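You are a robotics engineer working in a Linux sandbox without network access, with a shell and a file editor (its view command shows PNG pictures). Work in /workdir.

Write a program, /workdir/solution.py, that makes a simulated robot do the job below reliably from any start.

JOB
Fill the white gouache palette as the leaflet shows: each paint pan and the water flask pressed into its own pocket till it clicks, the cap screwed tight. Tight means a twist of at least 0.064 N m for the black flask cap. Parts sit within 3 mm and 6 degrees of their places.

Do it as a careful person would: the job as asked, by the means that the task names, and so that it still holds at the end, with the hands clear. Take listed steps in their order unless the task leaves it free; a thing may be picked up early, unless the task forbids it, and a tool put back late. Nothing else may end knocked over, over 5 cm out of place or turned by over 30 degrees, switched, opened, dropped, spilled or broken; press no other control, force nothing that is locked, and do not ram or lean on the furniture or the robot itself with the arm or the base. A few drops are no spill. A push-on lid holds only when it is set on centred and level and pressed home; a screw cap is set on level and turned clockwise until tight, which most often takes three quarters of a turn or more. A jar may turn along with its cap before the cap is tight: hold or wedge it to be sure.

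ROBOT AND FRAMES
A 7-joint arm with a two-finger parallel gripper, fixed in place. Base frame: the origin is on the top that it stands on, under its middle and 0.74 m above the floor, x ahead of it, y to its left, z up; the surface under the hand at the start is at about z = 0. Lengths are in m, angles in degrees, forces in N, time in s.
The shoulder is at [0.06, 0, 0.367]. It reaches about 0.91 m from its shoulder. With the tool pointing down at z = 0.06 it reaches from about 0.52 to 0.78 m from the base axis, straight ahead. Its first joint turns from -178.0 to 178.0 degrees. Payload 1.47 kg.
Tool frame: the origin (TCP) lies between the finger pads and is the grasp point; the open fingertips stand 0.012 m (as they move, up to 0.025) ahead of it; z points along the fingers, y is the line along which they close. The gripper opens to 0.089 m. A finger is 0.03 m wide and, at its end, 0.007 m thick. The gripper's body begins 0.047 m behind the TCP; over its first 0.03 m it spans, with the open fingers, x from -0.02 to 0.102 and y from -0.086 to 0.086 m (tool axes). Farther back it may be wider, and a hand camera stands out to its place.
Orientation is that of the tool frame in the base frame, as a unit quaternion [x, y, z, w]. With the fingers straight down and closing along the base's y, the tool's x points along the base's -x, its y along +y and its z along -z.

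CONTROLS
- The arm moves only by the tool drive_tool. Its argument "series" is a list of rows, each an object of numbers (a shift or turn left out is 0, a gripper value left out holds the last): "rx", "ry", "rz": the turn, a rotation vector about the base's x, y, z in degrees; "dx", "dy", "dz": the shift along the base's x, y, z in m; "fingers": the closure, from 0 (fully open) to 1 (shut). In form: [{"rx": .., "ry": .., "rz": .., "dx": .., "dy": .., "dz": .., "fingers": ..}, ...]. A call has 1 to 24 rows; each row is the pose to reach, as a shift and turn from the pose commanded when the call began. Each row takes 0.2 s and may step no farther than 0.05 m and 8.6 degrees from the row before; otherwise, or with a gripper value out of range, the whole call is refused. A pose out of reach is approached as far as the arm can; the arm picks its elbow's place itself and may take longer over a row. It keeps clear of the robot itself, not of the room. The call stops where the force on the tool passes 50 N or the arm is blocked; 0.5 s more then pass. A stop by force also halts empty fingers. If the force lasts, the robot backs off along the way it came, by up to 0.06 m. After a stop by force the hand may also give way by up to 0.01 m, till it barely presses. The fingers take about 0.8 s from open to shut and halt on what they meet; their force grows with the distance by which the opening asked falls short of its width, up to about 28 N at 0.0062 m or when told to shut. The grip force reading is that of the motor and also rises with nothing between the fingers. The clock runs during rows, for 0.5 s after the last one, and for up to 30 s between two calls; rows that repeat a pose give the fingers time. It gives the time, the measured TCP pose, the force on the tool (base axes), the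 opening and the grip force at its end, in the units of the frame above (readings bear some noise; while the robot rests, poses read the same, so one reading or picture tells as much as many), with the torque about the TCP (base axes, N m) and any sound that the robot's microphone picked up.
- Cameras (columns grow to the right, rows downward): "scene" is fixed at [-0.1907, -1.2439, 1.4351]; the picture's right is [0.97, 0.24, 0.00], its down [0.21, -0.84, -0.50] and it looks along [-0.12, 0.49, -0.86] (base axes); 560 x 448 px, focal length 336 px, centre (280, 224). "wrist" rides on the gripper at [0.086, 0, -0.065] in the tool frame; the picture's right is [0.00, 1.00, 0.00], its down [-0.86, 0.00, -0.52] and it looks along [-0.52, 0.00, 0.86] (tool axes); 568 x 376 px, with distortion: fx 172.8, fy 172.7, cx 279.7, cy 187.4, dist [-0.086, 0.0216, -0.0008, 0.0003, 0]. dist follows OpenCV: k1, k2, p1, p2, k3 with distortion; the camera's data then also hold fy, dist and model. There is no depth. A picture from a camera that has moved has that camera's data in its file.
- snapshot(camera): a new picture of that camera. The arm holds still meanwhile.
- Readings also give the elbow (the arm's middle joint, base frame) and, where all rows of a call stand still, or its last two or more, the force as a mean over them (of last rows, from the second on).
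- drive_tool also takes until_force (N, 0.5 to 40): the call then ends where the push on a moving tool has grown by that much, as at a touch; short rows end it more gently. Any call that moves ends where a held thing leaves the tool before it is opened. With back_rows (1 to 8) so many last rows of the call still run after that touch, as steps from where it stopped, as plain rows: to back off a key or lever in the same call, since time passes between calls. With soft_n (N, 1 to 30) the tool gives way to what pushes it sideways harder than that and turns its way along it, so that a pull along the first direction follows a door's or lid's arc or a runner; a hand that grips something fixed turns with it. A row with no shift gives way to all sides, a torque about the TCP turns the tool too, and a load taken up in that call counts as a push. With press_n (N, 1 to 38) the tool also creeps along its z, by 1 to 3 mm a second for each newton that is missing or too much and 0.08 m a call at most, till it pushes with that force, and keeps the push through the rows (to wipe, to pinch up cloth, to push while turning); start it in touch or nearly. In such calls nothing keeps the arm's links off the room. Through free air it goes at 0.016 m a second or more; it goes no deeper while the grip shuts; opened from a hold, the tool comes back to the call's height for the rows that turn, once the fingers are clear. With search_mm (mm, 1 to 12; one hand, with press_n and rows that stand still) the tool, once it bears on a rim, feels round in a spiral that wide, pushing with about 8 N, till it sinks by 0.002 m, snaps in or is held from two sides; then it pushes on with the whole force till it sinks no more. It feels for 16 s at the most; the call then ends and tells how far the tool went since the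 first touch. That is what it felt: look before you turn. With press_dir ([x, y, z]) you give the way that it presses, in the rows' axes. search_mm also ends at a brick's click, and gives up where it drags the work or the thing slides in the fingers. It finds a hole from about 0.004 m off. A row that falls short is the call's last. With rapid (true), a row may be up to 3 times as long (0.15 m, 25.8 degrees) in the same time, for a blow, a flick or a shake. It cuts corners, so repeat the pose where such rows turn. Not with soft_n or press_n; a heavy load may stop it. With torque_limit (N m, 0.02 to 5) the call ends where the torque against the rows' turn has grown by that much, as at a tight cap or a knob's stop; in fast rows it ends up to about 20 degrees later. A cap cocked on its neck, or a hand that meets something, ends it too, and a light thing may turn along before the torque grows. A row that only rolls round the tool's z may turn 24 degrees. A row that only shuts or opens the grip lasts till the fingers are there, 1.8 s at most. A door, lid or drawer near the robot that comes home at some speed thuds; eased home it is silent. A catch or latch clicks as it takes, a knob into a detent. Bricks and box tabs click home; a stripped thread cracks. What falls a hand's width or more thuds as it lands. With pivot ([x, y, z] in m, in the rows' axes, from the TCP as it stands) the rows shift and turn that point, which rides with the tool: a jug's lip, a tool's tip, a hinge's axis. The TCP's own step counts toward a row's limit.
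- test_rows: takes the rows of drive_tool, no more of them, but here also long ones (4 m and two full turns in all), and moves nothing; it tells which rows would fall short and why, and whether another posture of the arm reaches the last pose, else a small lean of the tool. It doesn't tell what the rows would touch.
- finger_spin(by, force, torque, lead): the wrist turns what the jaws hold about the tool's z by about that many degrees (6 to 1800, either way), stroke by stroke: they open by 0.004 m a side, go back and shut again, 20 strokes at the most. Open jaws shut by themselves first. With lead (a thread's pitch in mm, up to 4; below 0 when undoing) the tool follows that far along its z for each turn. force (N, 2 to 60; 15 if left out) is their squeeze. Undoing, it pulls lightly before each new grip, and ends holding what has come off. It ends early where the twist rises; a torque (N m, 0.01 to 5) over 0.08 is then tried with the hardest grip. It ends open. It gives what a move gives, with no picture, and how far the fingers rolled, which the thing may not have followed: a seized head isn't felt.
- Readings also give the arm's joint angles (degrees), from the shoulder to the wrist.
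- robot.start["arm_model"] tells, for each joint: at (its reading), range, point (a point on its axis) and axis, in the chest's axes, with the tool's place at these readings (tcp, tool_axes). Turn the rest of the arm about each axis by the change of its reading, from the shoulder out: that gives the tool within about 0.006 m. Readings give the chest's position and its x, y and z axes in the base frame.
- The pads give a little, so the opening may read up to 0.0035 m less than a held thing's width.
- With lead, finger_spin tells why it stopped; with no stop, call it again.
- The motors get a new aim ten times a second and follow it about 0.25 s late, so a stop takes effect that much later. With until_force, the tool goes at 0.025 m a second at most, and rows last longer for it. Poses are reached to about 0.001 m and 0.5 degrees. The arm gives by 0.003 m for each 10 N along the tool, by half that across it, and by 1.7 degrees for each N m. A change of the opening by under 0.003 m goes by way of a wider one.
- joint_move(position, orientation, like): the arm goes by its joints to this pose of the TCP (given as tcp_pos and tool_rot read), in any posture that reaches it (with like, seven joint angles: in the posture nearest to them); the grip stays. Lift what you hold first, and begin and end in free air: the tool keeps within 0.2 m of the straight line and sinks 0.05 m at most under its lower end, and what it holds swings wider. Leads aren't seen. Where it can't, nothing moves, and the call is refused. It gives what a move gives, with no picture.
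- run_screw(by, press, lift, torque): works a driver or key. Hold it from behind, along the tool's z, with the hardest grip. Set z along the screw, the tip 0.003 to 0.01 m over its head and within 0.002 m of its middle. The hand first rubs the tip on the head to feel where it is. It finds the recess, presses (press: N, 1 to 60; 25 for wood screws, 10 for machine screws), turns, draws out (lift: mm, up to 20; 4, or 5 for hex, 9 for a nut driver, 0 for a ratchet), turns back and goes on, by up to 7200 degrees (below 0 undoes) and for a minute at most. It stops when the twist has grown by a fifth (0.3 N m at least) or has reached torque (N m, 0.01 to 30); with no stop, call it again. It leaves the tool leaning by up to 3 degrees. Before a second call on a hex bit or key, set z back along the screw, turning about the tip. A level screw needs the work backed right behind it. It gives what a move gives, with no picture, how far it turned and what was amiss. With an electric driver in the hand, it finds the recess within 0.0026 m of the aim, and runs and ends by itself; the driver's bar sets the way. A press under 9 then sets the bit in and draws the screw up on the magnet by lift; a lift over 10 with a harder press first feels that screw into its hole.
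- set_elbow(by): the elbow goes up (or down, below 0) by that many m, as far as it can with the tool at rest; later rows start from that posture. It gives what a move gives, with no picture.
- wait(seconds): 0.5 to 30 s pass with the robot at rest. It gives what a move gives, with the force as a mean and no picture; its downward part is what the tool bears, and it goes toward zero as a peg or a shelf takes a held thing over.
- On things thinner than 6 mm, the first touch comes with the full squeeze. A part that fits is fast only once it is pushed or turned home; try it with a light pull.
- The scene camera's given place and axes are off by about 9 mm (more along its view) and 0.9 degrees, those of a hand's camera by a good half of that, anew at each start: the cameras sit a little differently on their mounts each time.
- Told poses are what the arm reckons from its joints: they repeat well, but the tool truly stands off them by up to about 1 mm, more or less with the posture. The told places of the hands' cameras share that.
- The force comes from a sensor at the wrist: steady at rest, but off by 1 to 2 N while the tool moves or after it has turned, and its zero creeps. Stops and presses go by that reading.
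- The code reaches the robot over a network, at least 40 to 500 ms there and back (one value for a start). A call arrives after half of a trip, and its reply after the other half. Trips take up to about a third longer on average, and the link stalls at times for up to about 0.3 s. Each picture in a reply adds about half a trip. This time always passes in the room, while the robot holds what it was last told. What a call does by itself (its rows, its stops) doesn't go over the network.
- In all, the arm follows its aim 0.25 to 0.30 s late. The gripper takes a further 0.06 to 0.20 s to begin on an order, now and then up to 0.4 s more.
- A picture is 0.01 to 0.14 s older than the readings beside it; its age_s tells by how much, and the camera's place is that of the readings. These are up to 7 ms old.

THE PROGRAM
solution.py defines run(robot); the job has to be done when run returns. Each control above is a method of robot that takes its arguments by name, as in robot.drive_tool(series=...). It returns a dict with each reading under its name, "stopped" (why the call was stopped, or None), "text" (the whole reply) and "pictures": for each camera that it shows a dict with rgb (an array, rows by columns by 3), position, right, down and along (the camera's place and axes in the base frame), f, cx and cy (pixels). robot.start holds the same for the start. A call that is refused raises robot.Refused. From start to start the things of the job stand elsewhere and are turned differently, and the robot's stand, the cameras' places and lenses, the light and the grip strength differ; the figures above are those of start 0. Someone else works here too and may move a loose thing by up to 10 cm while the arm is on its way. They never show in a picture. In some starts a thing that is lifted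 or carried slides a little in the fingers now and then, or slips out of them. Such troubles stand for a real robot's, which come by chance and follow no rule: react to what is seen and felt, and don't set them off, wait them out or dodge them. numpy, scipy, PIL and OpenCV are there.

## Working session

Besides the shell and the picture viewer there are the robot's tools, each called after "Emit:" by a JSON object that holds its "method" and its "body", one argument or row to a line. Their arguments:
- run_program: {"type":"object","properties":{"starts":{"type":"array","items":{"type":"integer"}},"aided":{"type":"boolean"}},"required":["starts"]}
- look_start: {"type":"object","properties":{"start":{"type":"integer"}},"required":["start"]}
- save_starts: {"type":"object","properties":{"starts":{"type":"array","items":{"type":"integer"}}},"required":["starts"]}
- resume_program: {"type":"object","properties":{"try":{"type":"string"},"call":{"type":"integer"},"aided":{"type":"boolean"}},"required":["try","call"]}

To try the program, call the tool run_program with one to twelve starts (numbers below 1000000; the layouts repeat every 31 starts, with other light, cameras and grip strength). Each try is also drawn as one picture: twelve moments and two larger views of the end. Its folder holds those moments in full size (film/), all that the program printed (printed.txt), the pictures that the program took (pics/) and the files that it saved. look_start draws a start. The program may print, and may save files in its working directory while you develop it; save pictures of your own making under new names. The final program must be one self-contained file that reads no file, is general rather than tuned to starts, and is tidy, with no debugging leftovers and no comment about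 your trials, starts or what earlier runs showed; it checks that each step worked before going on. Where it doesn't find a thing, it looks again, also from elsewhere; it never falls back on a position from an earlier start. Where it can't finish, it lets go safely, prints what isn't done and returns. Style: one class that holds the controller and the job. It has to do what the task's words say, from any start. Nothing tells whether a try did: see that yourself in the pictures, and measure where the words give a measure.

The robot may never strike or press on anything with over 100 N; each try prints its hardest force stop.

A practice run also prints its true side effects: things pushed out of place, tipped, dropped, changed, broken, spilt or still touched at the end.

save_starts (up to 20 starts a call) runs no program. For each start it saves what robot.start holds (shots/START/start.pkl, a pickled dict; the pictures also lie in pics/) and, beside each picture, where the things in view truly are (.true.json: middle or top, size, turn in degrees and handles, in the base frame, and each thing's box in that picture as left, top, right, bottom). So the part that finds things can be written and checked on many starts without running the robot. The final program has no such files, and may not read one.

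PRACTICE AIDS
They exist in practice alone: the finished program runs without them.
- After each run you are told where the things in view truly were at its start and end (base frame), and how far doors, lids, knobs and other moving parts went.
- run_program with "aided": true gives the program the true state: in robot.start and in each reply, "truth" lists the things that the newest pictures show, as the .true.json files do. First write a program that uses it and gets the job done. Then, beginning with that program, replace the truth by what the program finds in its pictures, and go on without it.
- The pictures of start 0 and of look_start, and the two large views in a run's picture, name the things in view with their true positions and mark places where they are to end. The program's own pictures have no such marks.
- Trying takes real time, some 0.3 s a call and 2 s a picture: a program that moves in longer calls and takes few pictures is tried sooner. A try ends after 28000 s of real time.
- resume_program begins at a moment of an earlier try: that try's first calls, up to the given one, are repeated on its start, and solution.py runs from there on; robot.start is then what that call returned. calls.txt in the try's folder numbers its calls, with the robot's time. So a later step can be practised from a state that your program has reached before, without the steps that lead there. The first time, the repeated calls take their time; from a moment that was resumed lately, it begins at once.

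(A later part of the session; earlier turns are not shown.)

```bash
cd /workdir && wc -l src/*.py dev/* && cat src/00_head.py src/05_shapes.py src/10_class.py src/20_arm.py
```

```text
   157 src/00_head.py
    69 src/05_shapes.py
    29 src/10_class.py
   215 src/20_arm.py
    77 src/30_cam.py
   141 src/40_palette.py
   110 src/50_detect.py
   261 src/55_fit.py
   112 src/60_plan.py
   196 src/70_job.py
     4 src/90_run.py
    66 dev/base.py
     1 dev/build.sh
    19 dev/cam.py
    31 dev/collect.py
     2 dev/colstat.py
    20 dev/e1.py
    25 dev/e2.py
    46 dev/e3.py
    11 dev/e4.py
    27 dev/e5.py
    19 dev/e6.py
    34 dev/lib.py
     5 dev/mont.py
    58 dev/palfit0.py
     1 dev/pp.sh
    14 dev/t_case.py
    14 dev/t_detect.py
    39 dev/t_dims.py
    19 dev/t_fit.py
    14 dev/t_heights.py
    17 dev/t_plan.py
    25 dev/tail.py
  1878 total
"""Fill the gouache palette: six paint pans, the water flask, then the flask's screw cap.

Everything is found with the wrist camera. Poses are 4 x 4 matrices in the base frame. The palette
frame has its origin on the table under the palette's middle, with x towards the flask pocket and y
towards the mixing wells. A part's frame lies in the middle of its bounding box, with z up.
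"""
import heapq
import itertools
from types import SimpleNamespace

import cv2
import numpy as np
from numpy.lib.stride_tricks import sliding_window_view
from scipy.ndimage import map_coordinates
from scipy.optimize import least_squares
from scipy.spatial.transform import Rotation

# The leaflet's steps. The pans fill the pockets in this order, from the end far from the flask.
PANS = ("yellow", "orange", "red", "blue", "green", "brown")
STEPS = PANS + ("flask", "cap")

# The paints after white balance: hue and its tolerance (degrees), least and greatest saturation.
PAINTS = {"yellow": (77, 12, 0.42, 2.0), "orange": (53, 12, 0.52, 2.0), "red": (28, 11, 0.45, 2.0),
          "blue": (264, 30, 0.28, 2.0), "green": (145, 35, 0.13, 2.0), "brown": (44, 11, 0.16, 0.66)}
FLASK_HUE = 235

# Sizes of the set (half sizes where so named).
HALF = {**dict.fromkeys(PANS, np.array([0.010, 0.016, 0.007])),
        "flask": np.array([0.020, 0.015, 0.026]), "cap": np.array([0.015, 0.015, 0.0075])}
BOARD_HALF, BOARD_TOP = (0.310, 0.125), 0.009
PLATE_HALF, PLATE_TOP = (0.1245, 0.0545), 0.019
CLEATS_HALF, CLEATS_TOP = ((0.088, 0.068), (0.138, 0.039)), 0.0155
PAN_FRAME = SimpleNamespace(at=(-0.0325, -0.022), half=(0.0808, 0.0193), top=0.023)
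FLASK_FRAME = SimpleNamespace(at=(0.092, 0.0), half=(0.0244, 0.0194), top=0.029)
POCKETS = {name: SimpleNamespace(at=(-0.100 + 0.027 * i, -0.022), half=(0.0105, 0.0165), top=0.023)
           for i, name in enumerate(PANS)}
POCKETS["flask"] = SimpleNamespace(at=FLASK_FRAME.at, half=(0.0206, 0.0156), top=FLASK_FRAME.top)
LEAFLET_HALF, LEAFLET_SLOPE = (0.210, 0.165), 54.0
GRIP_LEVEL = {**dict.fromkeys(PANS, -0.0003), "flask": -0.004, "cap": -0.002}
FLASK_SHOULDER, CAP_REST = 0.011, 0.027
WORK_AREA = (0.54, 0.33)

# Fitting: a close-up's pixel size, the cost of an edge that does not show, and the worth of paint against edges.
CELL, MISSING_EDGE, PAINT_WORTH = 0.0004, 0.15, 150.0
LEAST_EDGES, LEAST_PAINT = {**dict.fromkeys(PANS, 0.33), "flask": 0.38, "cap": 0.38}, 0.35
BROAD_FIT = [(24, 0.0025, 0.0008, 3), (12, 0.0015, 0.0004, 4)]
FINE_FIT = [(6, 0.001, 0.0004, 3), (4, 0.0007, 0, 4), (2, 0.0004, 0, 7), (1, 0.0002, 0, 6)]

# Sizes of the robot.
SHOULDER = np.array([0.06, 0.0, 0.367])
UPPER_ARM, UPPER_ARM_KINK = 0.2977, np.radians(10.16)
FOREARM, FOREARM_KINK = 0.3512, np.radians(12.75)
WRIST_BACK, WRIST_ASIDE = 0.247, 0.076
FULL_OPENING = 0.0889

# Handling: the empty hand's least height on its way, how far it stops short of a part, how much wider it opens,
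# and how high a part is held over its seat before it goes in.
CRUISE_HEIGHT, STAND_OFF, GRIP_PLAY = 0.105, 0.045, 0.012
HOVER = {**dict.fromkeys(PANS, 0.015), "flask": 0.02, "cap": 0.018}
CAP_TORQUE, CAP_LEAD, CAP_TRAVEL = 0.11, 3.0, 0.005
UP = np.array([0.0, 0.0, 1.0])


def shift(x=0.0, y=0.0, z=0.0):
    pose = np.eye(4)
    pose[:3, 3] = x, y, z
    return pose


def turn(x=0.0, y=0.0, z=0.0):
    """The pose that turns by a rotation vector given in degrees."""
    pose = np.eye(4)
    pose[:3, :3] = cv2.Rodrigues(np.radians([x, y, z], dtype=float))[0]
    return pose


def placed(pose, position):
    """The pose's orientation at another position."""
    result = pose.copy()
    result[:3, 3] = position
    return result


def apply(pose, points):
    return np.asarray(points, float) @ pose[:3, :3].T + pose[:3, 3]


def inverse(pose):
    result = np.eye(4)
    result[:3, :3] = pose[:3, :3].T
    result[:3, 3] = -pose[:3, 3] @ pose[:3, :3]
    return result


def rotation_between(start, end):
    """The rotation vector (base axes, degrees) that leads from one orientation to another."""
    return Rotation.from_matrix(end[:3, :3] @ start[:3, :3].T).as_rotvec(degrees=True)


def distance(a, b):
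    return float(np.linalg.norm(np.asarray(a) - b))


def unit(vector):
    return vector / max(np.linalg.norm(vector), 1e-9)


def wrap(degrees):
    return (degrees + 180.0) % 360.0 - 180.0


def angle_between(a, b):
    return float(np.degrees(np.arccos(np.clip(unit(a) @ unit(b), -1.0, 1.0))))


def pointing_down(yaw):
    return turn(z=yaw) @ turn(y=180.0)


def lean_and_yaw(tool):
    """Split a tool orientation into turn(*lean) @ pointing_down(yaw)."""
    back = -tool[:3, 2]
    lean = unit(np.array([-back[1], back[0], 0.0])) * angle_between(UP, back)
    upright = turn(*-lean) @ tool
    return lean, float(np.degrees(np.arctan2(-upright[0, 1], upright[1, 1])))


def fingertip_reach(opening):
    """How far the fingertips stand ahead of the TCP; they swing on links 55 mm long."""
    return np.sqrt(0.055 ** 2 - (opening / 2 - 0.009) ** 2) - 0.030


def block(frame, at, half, top, foot=0.0, margin=0.0):
    """An upright obstacle, as (pose, half sizes, margin)."""
    return frame @ shift(at[0], at[1], (top + foot) / 2), np.array([half[0], half[1], (top - foot) / 2]), margin


def hidden(points, eyes, middle, half):
    """Which points a box hides from each of the eyes."""
    rays = eyes[:, None] - points + 1e-9
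    centre, spread = (middle - points) / rays, np.abs(half / rays)
    enter, leave = (centre - spread).max(axis=2), (centre + spread).min(axis=2)
    return (enter < leave) & (leave > 0) & (enter < 1)


def cheapest_first(options, surcharge):
    """Yield (cost, option) pairs by rising cost, working out the slow surcharges only as far as needed."""
    waiting = []
    for number, (cost, option) in enumerate(sorted(options, key=lambda pair: pair[0])):
        while waiting and waiting[0][0] <= cost:
            yield heapq.heappop(waiting)[::2]
        total = cost + surcharge(option)
        if np.isfinite(total):
            heapq.heappush(waiting, (total, number, option))
    yield from (entry[::2] for entry in sorted(waiting))


def rectangle(half_x, half_y):
    return np.array([[half_x, -half_y], [half_x, half_y], [-half_x, half_y], [-half_x, -half_y]])


def circle(radius):
    angles = np.radians(np.arange(0, 360, 15))
    return radius * np.c_[np.cos(angles), np.sin(angles)]


def sides(outline):
    """The sides of an outline as (start, end, outward normal)."""
    corners = np.c_[outline, np.zeros(len(outline))]
    return [(start, end, unit(np.cross(end - start, UP))) for start, end in zip(corners, np.roll(corners, -1, axis=0))]


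def loop(outline, z, slopes, soft=False):
    """Edges round an outline, between two faces whose normals rise by these angles. Soft edges show only in profile."""
    return [(start + UP * z, end + UP * z, *(out * np.cos(slope) + UP * np.sin(slope) for slope in np.radians(slopes)), soft)
            for start, end, out in sides(outline)]


def uprights(outline, foot, top, soft=False):
    walls = sides(outline)
    return [(wall[0] + UP * foot, wall[0] + UP * top, wall[2], last[2], soft)
            for wall, last in zip(walls, walls[-1:] + walls)]


def shape(edges, painted=(), solids=()):
    """A part's looks: short pieces of its edges, patches of its paint, and boxes (middle, half) that hide edges."""
    pieces = []
    for start, end, *rest in edges:
        count = max(1, round(distance(start, end) / 0.0045))
        pieces += [(start + (end - start) * (i + 0.5) / count, (end - start) / count, *rest) for i in range(count)]
    points, steps, left, right, soft = map(np.array, zip(*pieces))
    spots, areas = map(np.array, zip(*painted)) if painted else np.zeros((2, 0, 3))
    return SimpleNamespace(points=points, steps=steps, left=left, right=right, soft=soft, spots=spots, areas=areas,
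                           solids=solids)


def pan_shape():
    """A white foot, a band of paint, a thin white rim and paint on top."""
    body = rectangle(0.010, 0.016)
    edges = (loop(body, -0.0063, (0, -90)) + loop(body, -0.001, (0, 0)) + loop(body, 0.0059, (0, 0))
             + loop(body, 0.007, (0, 90), True) + loop(rectangle(0.0086, 0.0146), 0.007, (90, 90))
             + uprights(body, -0.0063, 0.007))
    painted = [([x, y, 0.007], UP * 2.1e-5) for x in np.linspace(-0.0065, 0.0065, 4) for y in np.linspace(-0.0125, 0.0125, 6)]
    painted += [(start + (end - start) * share + UP * 0.0025, out * distance(start, end) * 0.0014)
                for start, end, out in sides(body) for share in np.linspace(0.1, 0.9, 5)]
    return shape(edges, painted)


def flask_shape():
    body, neck = rectangle(0.020, 0.015), circle(0.0098)
    edges = (loop(body, -0.026, (0, -90)) + loop(body, FLASK_SHOULDER, (0, 45)) + uprights(body, -0.026, FLASK_SHOULDER)
             + loop(rectangle(0.0175, 0.0125), 0.0135, (45, 90), True) + loop(neck, 0.026, (0, 90))
             + loop(circle(0.008), 0.026, (90, 90)) + uprights(neck, 0.015, 0.026, True))
    return shape(edges, solids=[((0.0, 0.0, -0.007), (0.0175, 0.0125, 0.018)), ((0.0, 0.0, 0.019), (0.0068, 0.0068, 0.0065))])


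def cap_shape():
    rim = circle(0.015)
    return shape(loop(rim, -0.0075, (0, -90)) + loop(rim, 0.0075, (0, 90)) + uprights(rim, -0.0075, 0.0075, True))


STAND = [block(np.eye(4), (0.0, 0.041), (0.138, 0.177), 0.102, foot=0.066, margin=0.002),
         block(np.eye(4), (0.0, 0.0), (0.11, 0.11), 0.066), block(np.eye(4), (-0.095, 0.17), (0.04, 0.04), 1.0)]
SHAPES = {**dict.fromkeys(PANS, pan_shape()), "flask": flask_shape(), "cap": cap_shape()}


class PaletteFiller:
    """Finds the palette and its loose parts, and fits the parts in the leaflet's order."""

    def __init__(self, robot):
        self.robot = robot
        self.random = np.random.default_rng(0)
        self.sounds = []
        self.take_readings(robot.start)
        self.mount = inverse(self.tool) @ self.told_camera(robot.start["pictures"]["wrist"])
        self.mount_error = np.eye(4)
        self.white = None
        self.palette = None
        self.leaflet = None
        self.clutter_map = None
        self.clutter = []
        self.parts = {}
        self.last_view = None
        self.close_views = []
        self.seated = []
        self.held = None
        self.failed_grasps = []

    def require(self, condition, complaint):
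        if not condition:
            raise RuntimeError(complaint)

    def note(self, *words):
        print(f"[{self.reply['t']:.0f}]", *words)

    # ------------------------------------------------------------------ arm

    def command(self, control, **arguments):
        """Call a control and keep its readings."""
        reply = getattr(self.robot, control)(**arguments)
        self.take_readings(reply)
        return reply

    def take_readings(self, reply):
        self.reply = reply
        self.tool = shift(*reply["tcp_pos"])
        self.tool[:3, :3] = Rotation.from_quat(reply["tool_rot"]).as_matrix()
        self.sounds += str(reply.get("heard") or "").replace(",", " ").split()

    def rows(self, path):
        keys = ("dx", "dy", "dz", "rx", "ry", "rz")
        steps = (np.r_[pose[:3, 3] - self.tool[:3, 3], rotation_between(self.tool, pose)] for pose in path)
        return [dict(zip(keys, map(float, step))) for step in steps]

    def drive(self, path, **options):
        """Drive through closely spaced poses. Tells whether that went without a stop."""
        while path:
            rows = self.rows(path[:20])
            goal, path = path[:20][-1], path[20:]
            reply = self.command("drive_tool", series=rows, **options)
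            if reply["stopped"] or distance(goal[:3, 3], self.tool[:3, 3]) > 0.004:
                return False
        return True

    def straight(self, start, goal, step=0.04):
        way, spin = goal[:3, 3] - start[:3, 3], rotation_between(start, goal)
        count = int(max(np.linalg.norm(way) / step, np.linalg.norm(spin) / 7.0)) + 1
        return [placed(turn(*spin * share) @ start, start[:3, 3] + way * share)
                for share in np.arange(1, count + 1) / count]

    def slide(self, goal, step=0.04, **options):
        return self.drive(self.straight(self.tool, goal, step), **options)

    def swing(self, start, goal, extra_yaw):
        """Poses on an arc round the shoulder, with the hand turning by extra_yaw beyond the short way."""
        ends = []
        for pose in (start, goal):
            x, y, z = pose[:3, 3] - SHOULDER
            lean, yaw = lean_and_yaw(pose)
            ends.append(np.r_[np.hypot(x, y), np.arctan2(y, x), z, yaw, lean])
        change = ends[1] - ends[0]
        change[3] = wrap(change[3]) + extra_yaw
        length = np.linalg.norm([change[0], change[1] * max(ends[0][0], ends[1][0]), change[2]])
        count = int(max(length / 0.04, (abs(change[3]) + np.linalg.norm(change[4:])) / 7.5)) + 1
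        path = []
        for share in np.arange(1, count + 1) / count:
            radius, bearing, z, yaw, *lean = ends[0] + change * share
            position = SHOULDER + [radius * np.cos(bearing), radius * np.sin(bearing), z]
            path.append(placed(turn(*lean) @ pointing_down(yaw), position))
        return path

    def posture(self, tool):
        """The arm's posture for a tool pose, with the elbow up."""
        axis = tool[:3, 2]
        outward = unit((tool[:3, 3] - SHOULDER) * [1, 1, 0])
        aside = unit(outward - axis * (outward @ axis))
        for _ in range(3):
            way = tool[:3, 3] - WRIST_BACK * axis - WRIST_ASIDE * aside - SHOULDER
            stretch = np.linalg.norm(way)
            rise, ahead = np.arcsin(way[2] / stretch), unit(way * [1, 1, 0])
            upper, lower = (np.arccos(np.clip((stretch ** 2 + a ** 2 - b ** 2) / (2 * stretch * a), -1.0, 1.0))
                            for a, b in ((UPPER_ARM, FOREARM), (FOREARM, UPPER_ARM)))
            pitch = rise - lower - FOREARM_KINK
            forearm = ahead * np.cos(pitch) + UP * np.sin(pitch)
            aside = unit(forearm - axis * (forearm @ axis))
            aside = aside if aside @ outward + aside[2] > 0 else -aside
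        hinge, elbow_hinge = np.cross(aside, axis), np.cross(UP, ahead)
        shoulder = np.pi / 2 - rise - upper - UPPER_ARM_KINK
        joints = np.degrees([np.arctan2(way[1], way[0]), shoulder, 0.0, np.pi / 2 - pitch - shoulder,
                             np.arctan2(np.cross(elbow_hinge, hinge) @ forearm, elbow_hinge @ hinge),
                             np.arctan2(forearm @ aside, forearm @ axis),
                             np.arctan2(-aside @ tool[:3, 1], aside @ tool[:3, 0])])
        return SimpleNamespace(stretch=stretch, bend=joints[5], roll=joints[6], joints=joints)

    def strain(self, tool):
        """A cost that is zero for an easy posture and passes one near the arm's limits."""
        arm = self.posture(tool)
        return (max(0.0, (arm.stretch - 0.615) / 0.025) ** 3 + max(0.0, (0.20 - arm.stretch) / 0.06) ** 2
                + max(0.0, (abs(arm.roll) - 140.0) / 35.0) ** 2 + max(0.0, (25.0 - arm.bend) / 30.0))

    def hand_spheres(self, opening):
        """The hand and wrist as rows of x, y, z and radius in the tool frame."""
        tip, pad = fingertip_reach(opening), opening / 2
        half = [(x, pad + y, tip - back, 0.0) for x in np.linspace(-0.015, 0.015, 5)
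                for back, thick in ((0, 0.007), (0.006, 0.007), (0.013, 0.007), (0.02, 0.011), (0.035, 0.011))
                for y in (0.0, thick)]
        for x in (-0.006, 0.006):
            half += [(x, pad + 0.014, tip - 0.046, 0.012), (x, pad + 0.026, tip - 0.061, 0.017),
                     (x, pad / 2 + 0.032, tip / 2 - 0.076, 0.018), (x, 0.035, -0.09, 0.025)]
        half += [(0.0, 0.02, -0.068, 0.025), (0.084, 0.012, -0.068, 0.024)]
        middle = [(0.055, 0.0, -0.09, 0.025), (0.0, 0.0, -0.115, 0.052), (0.0, 0.0, -0.16, 0.052),
                  (0.0, 0.0, -WRIST_BACK, WRIST_ASIDE + 0.04)]
        return np.vstack([half, np.array(half) * [1, -1, 1, 1], middle])

    def moving_spheres(self):
        """The hand as it is now, with the part that it holds."""
        spheres = self.hand_spheres(self.reply["gripper_width"])
        if self.held:
            outline = np.array(list(itertools.product((-1, 0, 1), repeat=3))) * HALF[self.held.name]
            spheres = np.vstack([spheres, np.c_[apply(self.held.in_hand, outline), np.zeros(27)]])
        return spheres

    def obstacles(self, skip=None):
        """All that the hand has to keep clear of, but for the part named, as stacked boxes with margins."""
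        boxes = [block(np.eye(4), (0, 0), (3, 3), 0.0, foot=-1.0)] + STAND + self.clutter
        if self.palette is not None:
            boxes += [block(self.palette, (0, 0), BOARD_HALF, BOARD_TOP, foot=-0.1),
                      block(self.palette, (0, 0), PLATE_HALF, PLATE_TOP)]
            boxes += [block(self.palette, (0, 0), half, CLEATS_TOP) for half in CLEATS_HALF]
            boxes += [block(self.palette, wall.at, wall.half, wall.top) for wall in (PAN_FRAME, FLASK_FRAME)]
            boxes.append(block(self.leaflet @ turn(x=LEAFLET_SLOPE), (0, LEAFLET_HALF[1]),
                               np.add(LEAFLET_HALF, (0.015, 0.0)), 0.0, foot=-0.2, margin=0.005))
        boxes += [(pose, HALF[name], 0.0) for name, pose in self.parts.items() if name != skip]
        return self.stacked(boxes)

    def stacked(self, boxes):
        poses, halves, margins = map(np.array, zip(*boxes))
        return poses[:, :3, :3], poses[:, None, :3, 3], halves[:, None], margins[:, None]

    def clearance(self, tool, spheres, obstacles):
        """The smallest gap between spheres that ride on the tool and the obstacles."""
        axes, middles, halves, margins = obstacles
        beyond = np.abs((apply(tool, spheres[:, :3]) - middles) @ axes) - halves
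        gaps = np.linalg.norm(np.maximum(beyond, 0.0), axis=2) + np.minimum(beyond.max(axis=2), 0.0)
        return float((gaps - margins - spheres[:, 3]).min())

    def in_reach(self, path):
        sample = path[::-1][::len(path) // 24 + 1][::-1]
        try:
            return "fall short" not in self.robot.test_rows(series=self.rows(sample))["text"]
        except self.robot.Refused:
            return False

    def drawn_back(self, tool, height):
        """The pose that the tool has once it has backed up along its axis to that height."""
        return tool @ shift(z=max(height - tool[2, 3], 0.0) / min(tool[2, 2], -0.3))

    def route(self, goal, then=()):
        """The lowest clear path (back, across, forward) to goal from where the poses in `then` can be reached."""
        spheres, obstacles = self.moving_spheres(), self.obstacles()

        def last_roll(extra_yaw):
            poses = [self.tool] + self.swing(self.tool, goal, extra_yaw)
            rolls = [self.reply["joint angles"][6]] + [self.posture(pose).roll for pose in poses[::-2][::-1]]
            return abs(np.unwrap(rolls, period=360.0)[-1])

        def is_clear(path, gap):
            return all(self.clearance(pose, spheres, obstacles) > gap
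                       for start, end in zip(path, path[1:]) for pose in self.straight(start, end, 0.012))

        nearby = (distance(self.tool[:3, 3], goal[:3, 3]) < 0.03
                  and np.linalg.norm(rotation_between(self.tool, goal)) < 15.0)
        lowest = max(self.tool[2, 3], goal[2, 3], 0.0 if self.held or nearby else CRUISE_HEIGHT)
        extra_yaw, tests = min((0.0, -360.0, 360.0), key=last_roll), 0
        for height in lowest + np.array([0.0, 0.012, 0.025, 0.05, 0.08, 0.12, 0.17, 0.23]):
            start, end = self.drawn_back(self.tool, height), self.drawn_back(goal, height)
            across = self.swing(start, end, extra_yaw)
            if is_clear([start] + across, 0.008) and is_clear([end, goal], 0.0):
                path = self.straight(self.tool, start) + across + self.straight(end, goal)
                if self.in_reach(path + list(then)):
                    return path
                tests += 1
                if tests == 2:
                    break
        return None

    def raise_elbow(self, roll):
        """Back off into free air, and there move by the joints to the elbow-up posture with that roll."""
        spheres, obstacles = self.moving_spheres(), self.obstacles()
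        for back in np.arange(0.0, 0.25, 0.03):
            raised = self.tool @ shift(z=-back)
            goal = raised @ turn(z=roll - self.posture(raised).roll)
            if min(self.clearance(raised @ turn(z=way), spheres, obstacles) for way in range(0, 360, 30)) > 0.04:
                self.slide(raised)
                try:
                    self.command("joint_move", position=goal[:3, 3].tolist(), like=self.posture(goal).joints.tolist(),
                                 orientation=Rotation.from_matrix(goal[:3, :3]).as_quat().tolist())
                except self.robot.Refused:
                    self.note("joint move refused")
                return

    def centre_arm(self):
        """Take the hand out into free air at an easy reach, from where most poses can be got to."""
        self.raise_elbow(float(np.clip(self.reply["joint angles"][6], -150.0, 150.0)))
        outward = unit((self.palette[:3, 3] if self.palette is not None else self.tool[:3, 3]) * [1, 1, 0])
        easy = placed(pointing_down(np.degrees(np.arctan2(-outward[1], -outward[0]))), outward * 0.45 + UP * 0.2)
        path = self.route(easy)
        if path and self.drive(path):
            self.raise_elbow(0.0)

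    def travel(self, goals):
        """Go to the first of the (pose, poses to follow, label) that there is a route to, and return its label."""
        if abs(self.reply["joint angles"][2]) > 25.0 and not self.held:
            self.raise_elbow(float(np.clip(self.reply["joint angles"][6], -150.0, 150.0)))
        goals = iter(goals)
        first = list(itertools.islice(goals, 3))
        for batch in (first, itertools.chain(first, itertools.islice(goals, 40))):
            for goal, then, label in batch:
                path = self.route(goal, then)
                if path:
                    self.require(self.drive(path), f"the arm was stopped on its way ({self.reply['stopped']})")
                    return label
            if batch is first and first:
                self.note("centring the arm")
                self.centre_arm()
        raise RuntimeError("there is no clear way for the arm")

    def set_opening(self, opening):
        self.command("drive_tool", series=[{"fingers": float(np.clip(1 - opening / FULL_OPENING, 0, 1))}])
```

```bash
cd /workdir && cat src/30_cam.py src/40_palette.py src/50_detect.py
```

```text
    # ------------------------------------------------------------------ camera

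    def told_camera(self, picture):
        camera = shift(*picture["position"])
        axes = np.array([picture["right"], picture["down"], picture["along"]]).T
        camera[:3, :3] = Rotation.from_matrix(axes).as_matrix()
        return camera

    def as_view(self, picture, on_hand=True):
        camera = self.told_camera(picture)
        view = SimpleNamespace(rgb=picture["rgb"].astype(np.float32), told=camera, tool=self.tool,
                               focal=np.array([picture["f"], picture.get("fy", picture["f"])]),
                               centre=np.array([picture["cx"], picture["cy"]]), dist=picture.get("dist", np.zeros(5)))
        in_the_way = [[0.016, 0.0, 0.026]]
        if self.held:
            in_the_way += list(apply(self.held.in_hand, SHAPES[self.held.name].points))
        view.last_row = self.project(view, apply(self.tool, in_the_way))[:, 1].min() - 3.0 if on_hand else len(view.rgb)
        return view

    def shoot(self):
        self.last_view = self.as_view(self.robot.snapshot(camera="wrist")["pictures"]["wrist"])
        return self.last_view

    def eye(self, view):
        """Where the camera stood."""
        return (view.told @ self.mount_error)[:3, 3]

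    def project(self, view, points, mount_error=None):
        """Pixel positions of points; those behind or far beside the camera land outside the picture."""
        camera = view.told @ (self.mount_error if mount_error is None else mount_error)
        local = apply(inverse(camera), points)
        x, y = np.moveaxis(np.clip(local[..., :2] / np.maximum(local[..., 2:], 1e-6), -3.0, 3.0), -1, 0)
        k1, k2, p1, p2, k3 = view.dist
        r2 = x * x + y * y
        gain = 1 + r2 * (k1 + r2 * (k2 + r2 * k3))
        bent = (x * gain + 2 * p1 * x * y + p2 * (r2 + 2 * x * x), y * gain + 2 * p2 * x * y + p1 * (r2 + 2 * y * y))
        return np.stack(bent, axis=-1) * view.focal + view.centre

    def in_sight(self, view, pixels, margin=2.0):
        """Which pixels lie in the picture and above the fingers."""
        x, y = pixels[..., 0], pixels[..., 1]
        return (x > margin) & (x < view.rgb.shape[1] - 1 - margin) & (y > margin) & (y < view.last_row - margin)

    def top_view(self, view, frame, half, cell):
        """The picture laid out on a frame's xy plane (columns along x, rows along y), and where it is valid."""
        x, y = (np.arange(-round(h / cell), round(h / cell) + 1) * cell for h in half)
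        pixels = self.project(view, apply(frame, np.stack([*np.meshgrid(x, y), np.zeros((len(y), len(x)))], -1)))
        image = cv2.remap(view.rgb, pixels.astype(np.float32), None, cv2.INTER_LINEAR, borderMode=cv2.BORDER_REPLICATE)
        return image, self.in_sight(view, pixels)

    def blocked(self, eye, target, size, obstacles):
        """Whether something stands between an eye and a thing of that size."""
        shares = np.linspace(0.3, 0.9, 7)[:, None]
        return self.clearance(np.eye(4), np.c_[target + (eye - target) * shares, size * (1 - shares)], obstacles) < 0

    def look_at(self, target, height, cost=lambda tool, eye: 0.0):
        """Take a picture of a point from about that height above it, with the hand pointing down."""
        spheres, obstacles = self.moving_spheres(), self.obstacles()
        options = []
        for yaw, ahead, aside, rise in itertools.product(range(0, 360, 15), (0.1, 0.4), (-0.8, -0.4, 0, 0.4, 0.8),
                                                         (1.0, 1.3)):
            tool = pointing_down(yaw)
            eye = target + apply(tool, [ahead, aside, -1.0]) * height * rise
            tool = placed(tool, eye - apply(tool, self.mount[:3, 3]))
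            effort = distance(tool[:3, 3], self.tool[:3, 3]) + angle_between(tool[:3, 0], self.tool[:3, 0]) / 400
            options.append((cost(tool, eye) + effort + 2 * aside ** 4 + 2 * (rise - 1), (tool, eye)))

        def surcharge(option):
            tool, eye = option
            if self.strain(tool) > 1.0 or self.clearance(tool, spheres, obstacles) < 0.015:
                return np.inf
            return (2 * self.strain(tool) + abs(self.posture(tool).roll - self.reply["joint angles"][6]) / 800
                    + 5.0 * self.blocked(eye, target, 0.025, obstacles))

        self.travel((tool, (), None) for _, (tool, _) in cheapest_first(options, surcharge))
        return self.shoot()

    # ------------------------------------------------------------------ palette

    def seat(self, name):
        """Where a part belongs; the cap's place is with its thread just resting on the flask's."""
        if name == "cap":
            return self.seat("flask") @ shift(z=CAP_REST)
        return self.palette @ shift(*POCKETS[name].at, PLATE_TOP + HALF[name][2])

    def palette_pattern(self, cell):
        """The palette's brightness as seen from above, with a strip of the board round it."""
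        x, y = np.meshgrid(*(np.arange(-round(h / cell), round(h / cell) + 1) * cell for h in (0.15, 0.08)))
        layers = [((0, 0), half, 0.6) for half in CLEATS_HALF] + [((0, 0), PLATE_HALF, 1.0)]
        layers += [(wall.at, np.add(wall.half, 0.001), 0.2) for wall in (PAN_FRAME, FLASK_FRAME)]
        layers += [(pocket.at, np.subtract(pocket.half, 0.001), 0.9) for pocket in POCKETS.values()]
        pattern = np.full(x.shape, 0.4)
        for at, half, brightness in layers:
            cover = (np.clip((half[0] - abs(x - at[0])) / cell + 0.5, 0, 1)
                     * np.clip((half[1] - abs(y - at[1])) / cell + 0.5, 0, 1))
            pattern += cover * (brightness - pattern)
        return cv2.GaussianBlur(pattern.astype(np.float32), (0, 0), 0.7)

    def match_palette(self, view, around, reach, yaws, cell):
        """The palette pose within reach of a frame that best explains a picture, and its correlation."""
        image, valid = self.top_view(view, around @ shift(z=0.021), (reach + 0.17,) * 2, cell)
        grey = image.mean(axis=2)
        grey[~valid] = np.median(grey[valid]) if valid.any() else 0.0
        pattern, middle = self.palette_pattern(cell), (len(grey) - 1) / 2
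        best = (-1.0, around)
        for yaw in yaws:
            turned = cv2.warpAffine(grey, cv2.getRotationMatrix2D((middle, middle), float(yaw), 1.0), grey.shape,
                                    borderMode=cv2.BORDER_REPLICATE)
            _, score, _, corner = cv2.minMaxLoc(cv2.matchTemplate(turned, pattern, cv2.TM_CCOEFF_NORMED))
            if score > best[0]:
                offset = (np.add(corner, (np.array(pattern.shape[::-1]) - 1) / 2) - middle) * cell
                best = (score, around @ turn(z=yaw) @ shift(*offset))
        return best

    def palette_edges(self, eye):
        """Points on the palette's bright-to-dark outlines as seen from eye (palette frame).

        Returns the points, the directions along the outlines and the directions to their bright sides.
        """
        outlines = [(pocket, -1, 0.4) for name, pocket in POCKETS.items() if name not in self.seated]
        outlines += [(PAN_FRAME, 1, 0.9), (FLASK_FRAME, 1, 0.8)]
        outlines += [(SimpleNamespace(at=(0, 0), half=PLATE_HALF, top=PLATE_TOP), -1, 0.9)]
        edges = []
        for (outline, facing, span), axis, side in itertools.product(outlines, (0, 1), (-1, 1)):
            along, bright = np.eye(3)[1 - axis], np.eye(3)[axis] * side * facing
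            middle = np.r_[outline.at, 0.0] + np.eye(3)[axis] * side * outline.half[axis]
            wall_is_seen = (eye - middle) @ bright > 0
            if outline.top == PLATE_TOP and not wall_is_seen:
                continue
            middle[2] = PLATE_TOP if wall_is_seen else outline.top
            length = outline.half[1 - axis] * span
            edges += [(middle + along * step, along, bright)
                      for step in np.linspace(-length, length, int(length / 0.004) + 2)]
        edges = np.array(edges)
        for name in self.seated:
            middle = apply(inverse(self.palette), self.seat(name)[:3, 3])
            edges = edges[~hidden(edges[:, 0], eye[None], middle, HALF[name] + 0.0015)[0]]
        return np.moveaxis(edges, 1, 0)

    def measure_edges(self, view, palette, reach):
        """Palette points, with the pixels where their outlines show and the normals of these."""
        points, along, bright = self.palette_edges(apply(inverse(palette), self.eye(view)))
        pixels, ahead, aside = (self.project(view, apply(palette, points + 0.001 * way))
                                for way in (0.0, along, bright))
        normals = (ahead - pixels)[:, ::-1] * [-1, 1]
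        normals /= np.linalg.norm(normals, axis=1, keepdims=True) + 1e-9
        normals *= np.sign(((aside - pixels) * normals).sum(axis=1, keepdims=True))
        steps = np.arange(-reach - 0.75, reach + 0.76, 0.25)
        probes = pixels[:, None] + normals[:, None] * steps[:, None]
        profiles = map_coordinates(view.rgb.mean(axis=2), [probes[..., 1], probes[..., 0]], mode="nearest")
        slopes = profiles[:, 4:] - profiles[:, :-4]
        peak = slopes[:, 1:-1].argmax(axis=1) + 1
        before, top, after = (slopes[np.arange(len(peak)), peak + step] for step in (-1, 0, 1))
        offsets = steps[peak + 2] + 0.125 * (before - after) / np.minimum(before - 2 * top + after, -1e-6)
        good = self.in_sight(view, pixels, reach) & (top > 15.0) & (np.abs(offsets) < reach)
        return points[good], (pixels + normals * offsets[:, None])[good], normals[good]

    def fit_palette(self, views, guesses, calibrate):
        """Fit the palette's pose, and with calibrate the camera's mount too, to outlines in the pictures.

        Tells whether enough outline points agree; only then is the result kept.
        """
        def unpack(x):
            palette = guesses[0] @ shift(*x[:2] / 1000) @ turn(z=x[2])
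            return palette, shift(*x[4:7] / 1000) @ turn(*x[7:]) if calibrate else self.mount_error

        def misfit(x):
            palette, error = unpack(x)
            return np.concatenate([((self.project(view, apply(palette, points), error) - pixels) * normals).sum(axis=1)
                                   + x[3] for view, (points, pixels, normals) in zip(views, edges)]
                                  + [np.repeat(x * stiffness[:len(x)], 25)])

        stiffness = np.array([0.01, 0.01, 0.01, 0.1, 0.08, 0.08, 0.08, 0.6, 0.6, 0.6] if calibrate else [0.1, 0.1, 0.3, 0.3])
        edges = [self.measure_edges(view, guess, 3.0) for view, guess in zip(views, guesses)]
        solution = least_squares(misfit, np.zeros(10 if calibrate else 4), loss="soft_l1", f_scale=1.0).x
        solution = least_squares(misfit, solution, loss="cauchy", f_scale=0.4).x
        agreeing = np.abs(misfit(solution)[:-25 * len(solution)]) < 0.7
        self.note("palette fit", solution.round(2), agreeing.sum(), agreeing.mean().round(2))
        if agreeing.sum() < 20 * len(views) or agreeing.mean() < 0.55:
            return False
        self.palette, self.mount_error = unpack(solution)
        return True

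    def find_palette(self):
        """Look from high up where the scene camera suggests the palette, then all round, until it shows."""
        scene = self.as_view(self.robot.start["pictures"]["scene"], on_hand=False)
        places = [self.match_palette(scene, shift(x=0.4), 0.55, range(0, 360, 5), 0.005)[1][:3, 3]]
        places += [apply(turn(z=bearing), [0.5, 0.0, 0.0]) for bearing in (0, -30, 30, -60, 60)]
        self.require(self.slide(placed(self.tool, [*self.tool[:2, 3], 0.35])), "the arm cannot rise")
        for place in places:
            view = self.look_at(place, 0.41)
            _, palette = self.match_palette(view, shift(*place), 0.4, range(0, 360, 5), 0.005)
            score, palette = self.match_palette(view, palette, 0.02, np.r_[-5:6, 175:186], 0.002)
            self.note("palette match", round(score, 2), palette[:2, 3].round(3), palette[:2, 0].round(2))
            if score > 0.7:
                self.palette, self.leaflet = palette, palette @ shift(y=0.15)
                views = self.calibrate()
                if views:
                    return [view] + views
        raise RuntimeError("the palette was not found")

    def calibrate(self):
        """Look at the palette from all round, to learn both its pose and how the camera sits on the hand."""
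        views, guesses = [], []
        first = 120.0 if self.reply["joint angles"][6] > 0 else -120.0
        middle = apply(self.palette, [0.0, -0.01, PLATE_TOP])
        for roll, side in zip(np.linspace(first, -first, 4), (1, -1, 1, -1)):
            view = self.look_at(middle, 0.18, lambda tool, eye: abs(wrap(self.posture(tool).roll - roll)) / 60
                                + 10 * abs((eye - middle) @ tool[:3, 1] - 0.07 * side))
            score, guess = self.match_palette(view, self.palette, 0.03, np.arange(-3, 3.1, 0.5), 0.0015)
            self.note("palette match", round(score, 2))
            if score > 0.6:
                views.append(view)
                guesses.append(guess)
        fitted = (len(views) > 2 and self.fit_palette(views, guesses, True)
                  and self.fit_palette(views, [self.palette] * len(views), True))
        return views if fitted else []


    # ------------------------------------------------------------------ surroundings

    def balance_white(self, views):
        """Take the light's colour from the grey board, and its strength from the white palette."""
        def typical(at, half):
            tops = [self.top_view(view, self.palette @ at, half, 0.004) for view in views]
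            return np.median(np.vstack([image[valid] for image, valid in tops]), axis=0)

        grey = typical(shift(z=BOARD_TOP), (BOARD_HALF[0], 0.18))
        self.white = grey / grey.mean() * typical(shift(y=0.02, z=PLATE_TOP), (0.06, 0.025)).mean()

    def tones(self, image):
        """Lightness, saturation and hue."""
        red, green, blue = np.moveaxis(image / self.white, -1, 0)
        light = (red + green + blue) / 3 + 0.02
        colour = ((red - green) / np.sqrt(2) + 1j * (red + green - 2 * blue) / np.sqrt(6)) / light
        return light, np.abs(colour), np.angle(colour, deg=True)

    def table_grid(self, cell):
        """The palette-frame x and y of the cells that top views of the whole work area have."""
        return np.meshgrid(*(np.arange(-round(h / cell), round(h / cell) + 1) * cell for h in WORK_AREA))

    def blend(self, views, height, cell, measure):
        """The mean of a measure taken on top views of the work area, the nearer views counting more."""
        x, y = self.table_grid(cell)
        total, weights = 0.0, 0.02
        for view in views:
            image, valid = self.top_view(view, self.palette @ shift(z=height), WORK_AREA, cell)
            eye = apply(inverse(self.palette), self.eye(view)) - UP * height
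            weight = (0.1 * eye[2] ** 2 / ((x - eye[0]) ** 2 + (y - eye[1]) ** 2 + eye[2] ** 2) ** 2) ** 2
            weight *= cv2.erode(valid.astype(np.uint8), np.ones((9, 9)))
            total, weights = total + weight * measure(image), weights + weight
        return (total / weights).astype(np.float32)

    def find_leaflet(self, views):
        """Place the leaflet by the bright edge of its foot, which runs behind the board. It stays where it is unseen."""
        def foot_edge(image):
            light = np.log(cv2.blur(image.mean(axis=2), (5, 1)) + 5.0)
            return np.clip(np.roll(light, -3, axis=0) - light, 0.0, 0.2) - 0.1

        cell = 0.002
        x, y = self.table_grid(cell)
        evidence = np.where(y > BOARD_HALF[1] + 0.007, self.blend(views, 0.0, cell, foot_edge), np.float32(-0.03))
        middle, known = (np.array(x.shape[::-1]) - 1) / 2, inverse(self.palette) @ self.leaflet
        options = []
        for yaw in np.arange(-15.0, 15.1, 0.5):
            turned = cv2.warpAffine(evidence, cv2.getRotationMatrix2D(tuple(middle), yaw, 1.0), x.shape[::-1])
            last = apply(turn(z=-yaw), known[:3, 3])
            change = (np.abs(x - last[0]) + 3 * np.abs(y - last[1])
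                      + angle_between(known[:3, 0], turn(z=yaw)[:3, 0]) / 200)
            score = cv2.blur(turned, (round(2 * LEAFLET_HALF[0] / cell), 1)) - 0.05 * change - y * 0.03
            best = np.unravel_index(score.argmax(), score.shape)
            options.append((score[best], yaw, x[best], y[best]))
        _, yaw, *place = max(options)
        self.leaflet = self.palette @ turn(z=yaw) @ shift(*place)

    def find_clutter(self, views):
        """Keep boxes round all large coloured things on the grey table."""
        cell = 0.005
        x, y = self.table_grid(cell)
        coloured = self.blend(views, 0.0, cell, lambda image: np.where(self.tones(image)[1] > 0.14, 1.0, -1.5))
        before = coloured if self.clutter_map is None else self.clutter_map
        self.clutter_map = np.where(np.abs(coloured) > 0.3, coloured, before)
        mask = ((self.clutter_map > 0) & ((np.abs(x) > BOARD_HALF[0]) | (y < -BOARD_HALF[1]))).astype(np.uint8)
        mask = cv2.morphologyEx(cv2.medianBlur(mask, 3), cv2.MORPH_OPEN, cv2.getStructuringElement(cv2.MORPH_ELLIPSE, (11, 11)))
        self.clutter = []
        for outline in cv2.findContours(mask, cv2.RETR_EXTERNAL, cv2.CHAIN_APPROX_SIMPLE)[0]:
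            middle, size, yaw = cv2.minAreaRect(outline)
            frame, half = self.palette @ shift(*np.multiply(middle, cell) - WORK_AREA) @ turn(z=yaw), np.multiply(size, cell / 2)
            self.clutter += [block(frame, (0, 0), half, 0.06, margin=0.005),
                             block(frame, (0, 0), np.maximum(half - 0.025, 0.0), 0.11, margin=0.005)]

    # ------------------------------------------------------------------ spotting the parts

    def likeness(self, name, image):
        """How much each pixel looks like a part. For flask and cap only the differences count."""
        light, saturation, hue = self.tones(image)
        if name == "cap":
            return -1.2 * np.log(light) - 5.0 * np.maximum(saturation - 0.08, 0.0)
        if name == "flask":
            tint = saturation * np.cos(np.radians(hue - FLASK_HUE))
            return np.log(light) + 4.0 * np.clip(tint, -0.05, 0.15) - 4.0 * np.maximum(saturation - 0.22, 0.0)
        paint, tolerance, least, most = PAINTS[name]
        return (np.exp(-(wrap(hue - paint) / tolerance) ** 4) * np.clip(3 * saturation / least - 2.2, 0, 1)
                * np.clip((most - saturation) / 0.1, 0, 1))

    def sightings(self, name, views):
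        """Places where something of a part's size and colour stands out in the pictures, the likeliest first."""
        cell, size, height = 0.003, float(np.linalg.norm(HALF[name])), BOARD_TOP / 2 + HALF[name][2]
        ring = [np.round(turn(z=bearing)[:2, 0] * (size + 0.012) / cell).astype(int) for bearing in range(0, 360, 30)]

        def standing_out(image):
            likeness = self.likeness(name, cv2.GaussianBlur(image, (0, 0), 0.7)).astype(np.float32)
            middle, near = (cv2.GaussianBlur(likeness, (0, 0), blur / cell) for blur in (0.3 * size, 0.004))
            return np.clip(middle - np.sort([np.roll(near, step, axis=(0, 1)) for step in ring], axis=0)[-3], -0.2, 1.0)

        response = self.blend(views, height + 0.3 * HALF[name][2], cell, standing_out)
        x, y = self.table_grid(cell)
        response[(np.abs(x) < PLATE_HALF[0]) & (np.abs(y) < PLATE_HALF[1])] *= 1.0 if name in PANS else 0.3
        peaks = (response == cv2.dilate(response, np.ones((13, 13)))) & (response > 0.05)
        places = apply(self.palette, np.c_[x[peaks], y[peaks], np.full(peaks.sum(), height)])[np.argsort(-response[peaks])]
        return [place for place in places if self.is_vacant(name, place)]

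    def is_vacant(self, name, place):
        """Whether a part could be at a place: in front of the leaflet, and where no other thing is known to be."""
        x, y, _ = apply(inverse(self.leaflet), place)
        return (not (abs(x) < LEAFLET_HALF[0] + 0.02 and y > -0.003)
                and all(distance(place[:2], pose[:2, 3]) > 0.017 for other, pose in self.parts.items() if other != name)
                and all((np.abs(apply(inverse(pose), place)) > half)[:2].any() for pose, half, _ in self.clutter + STAND[1:]))
```

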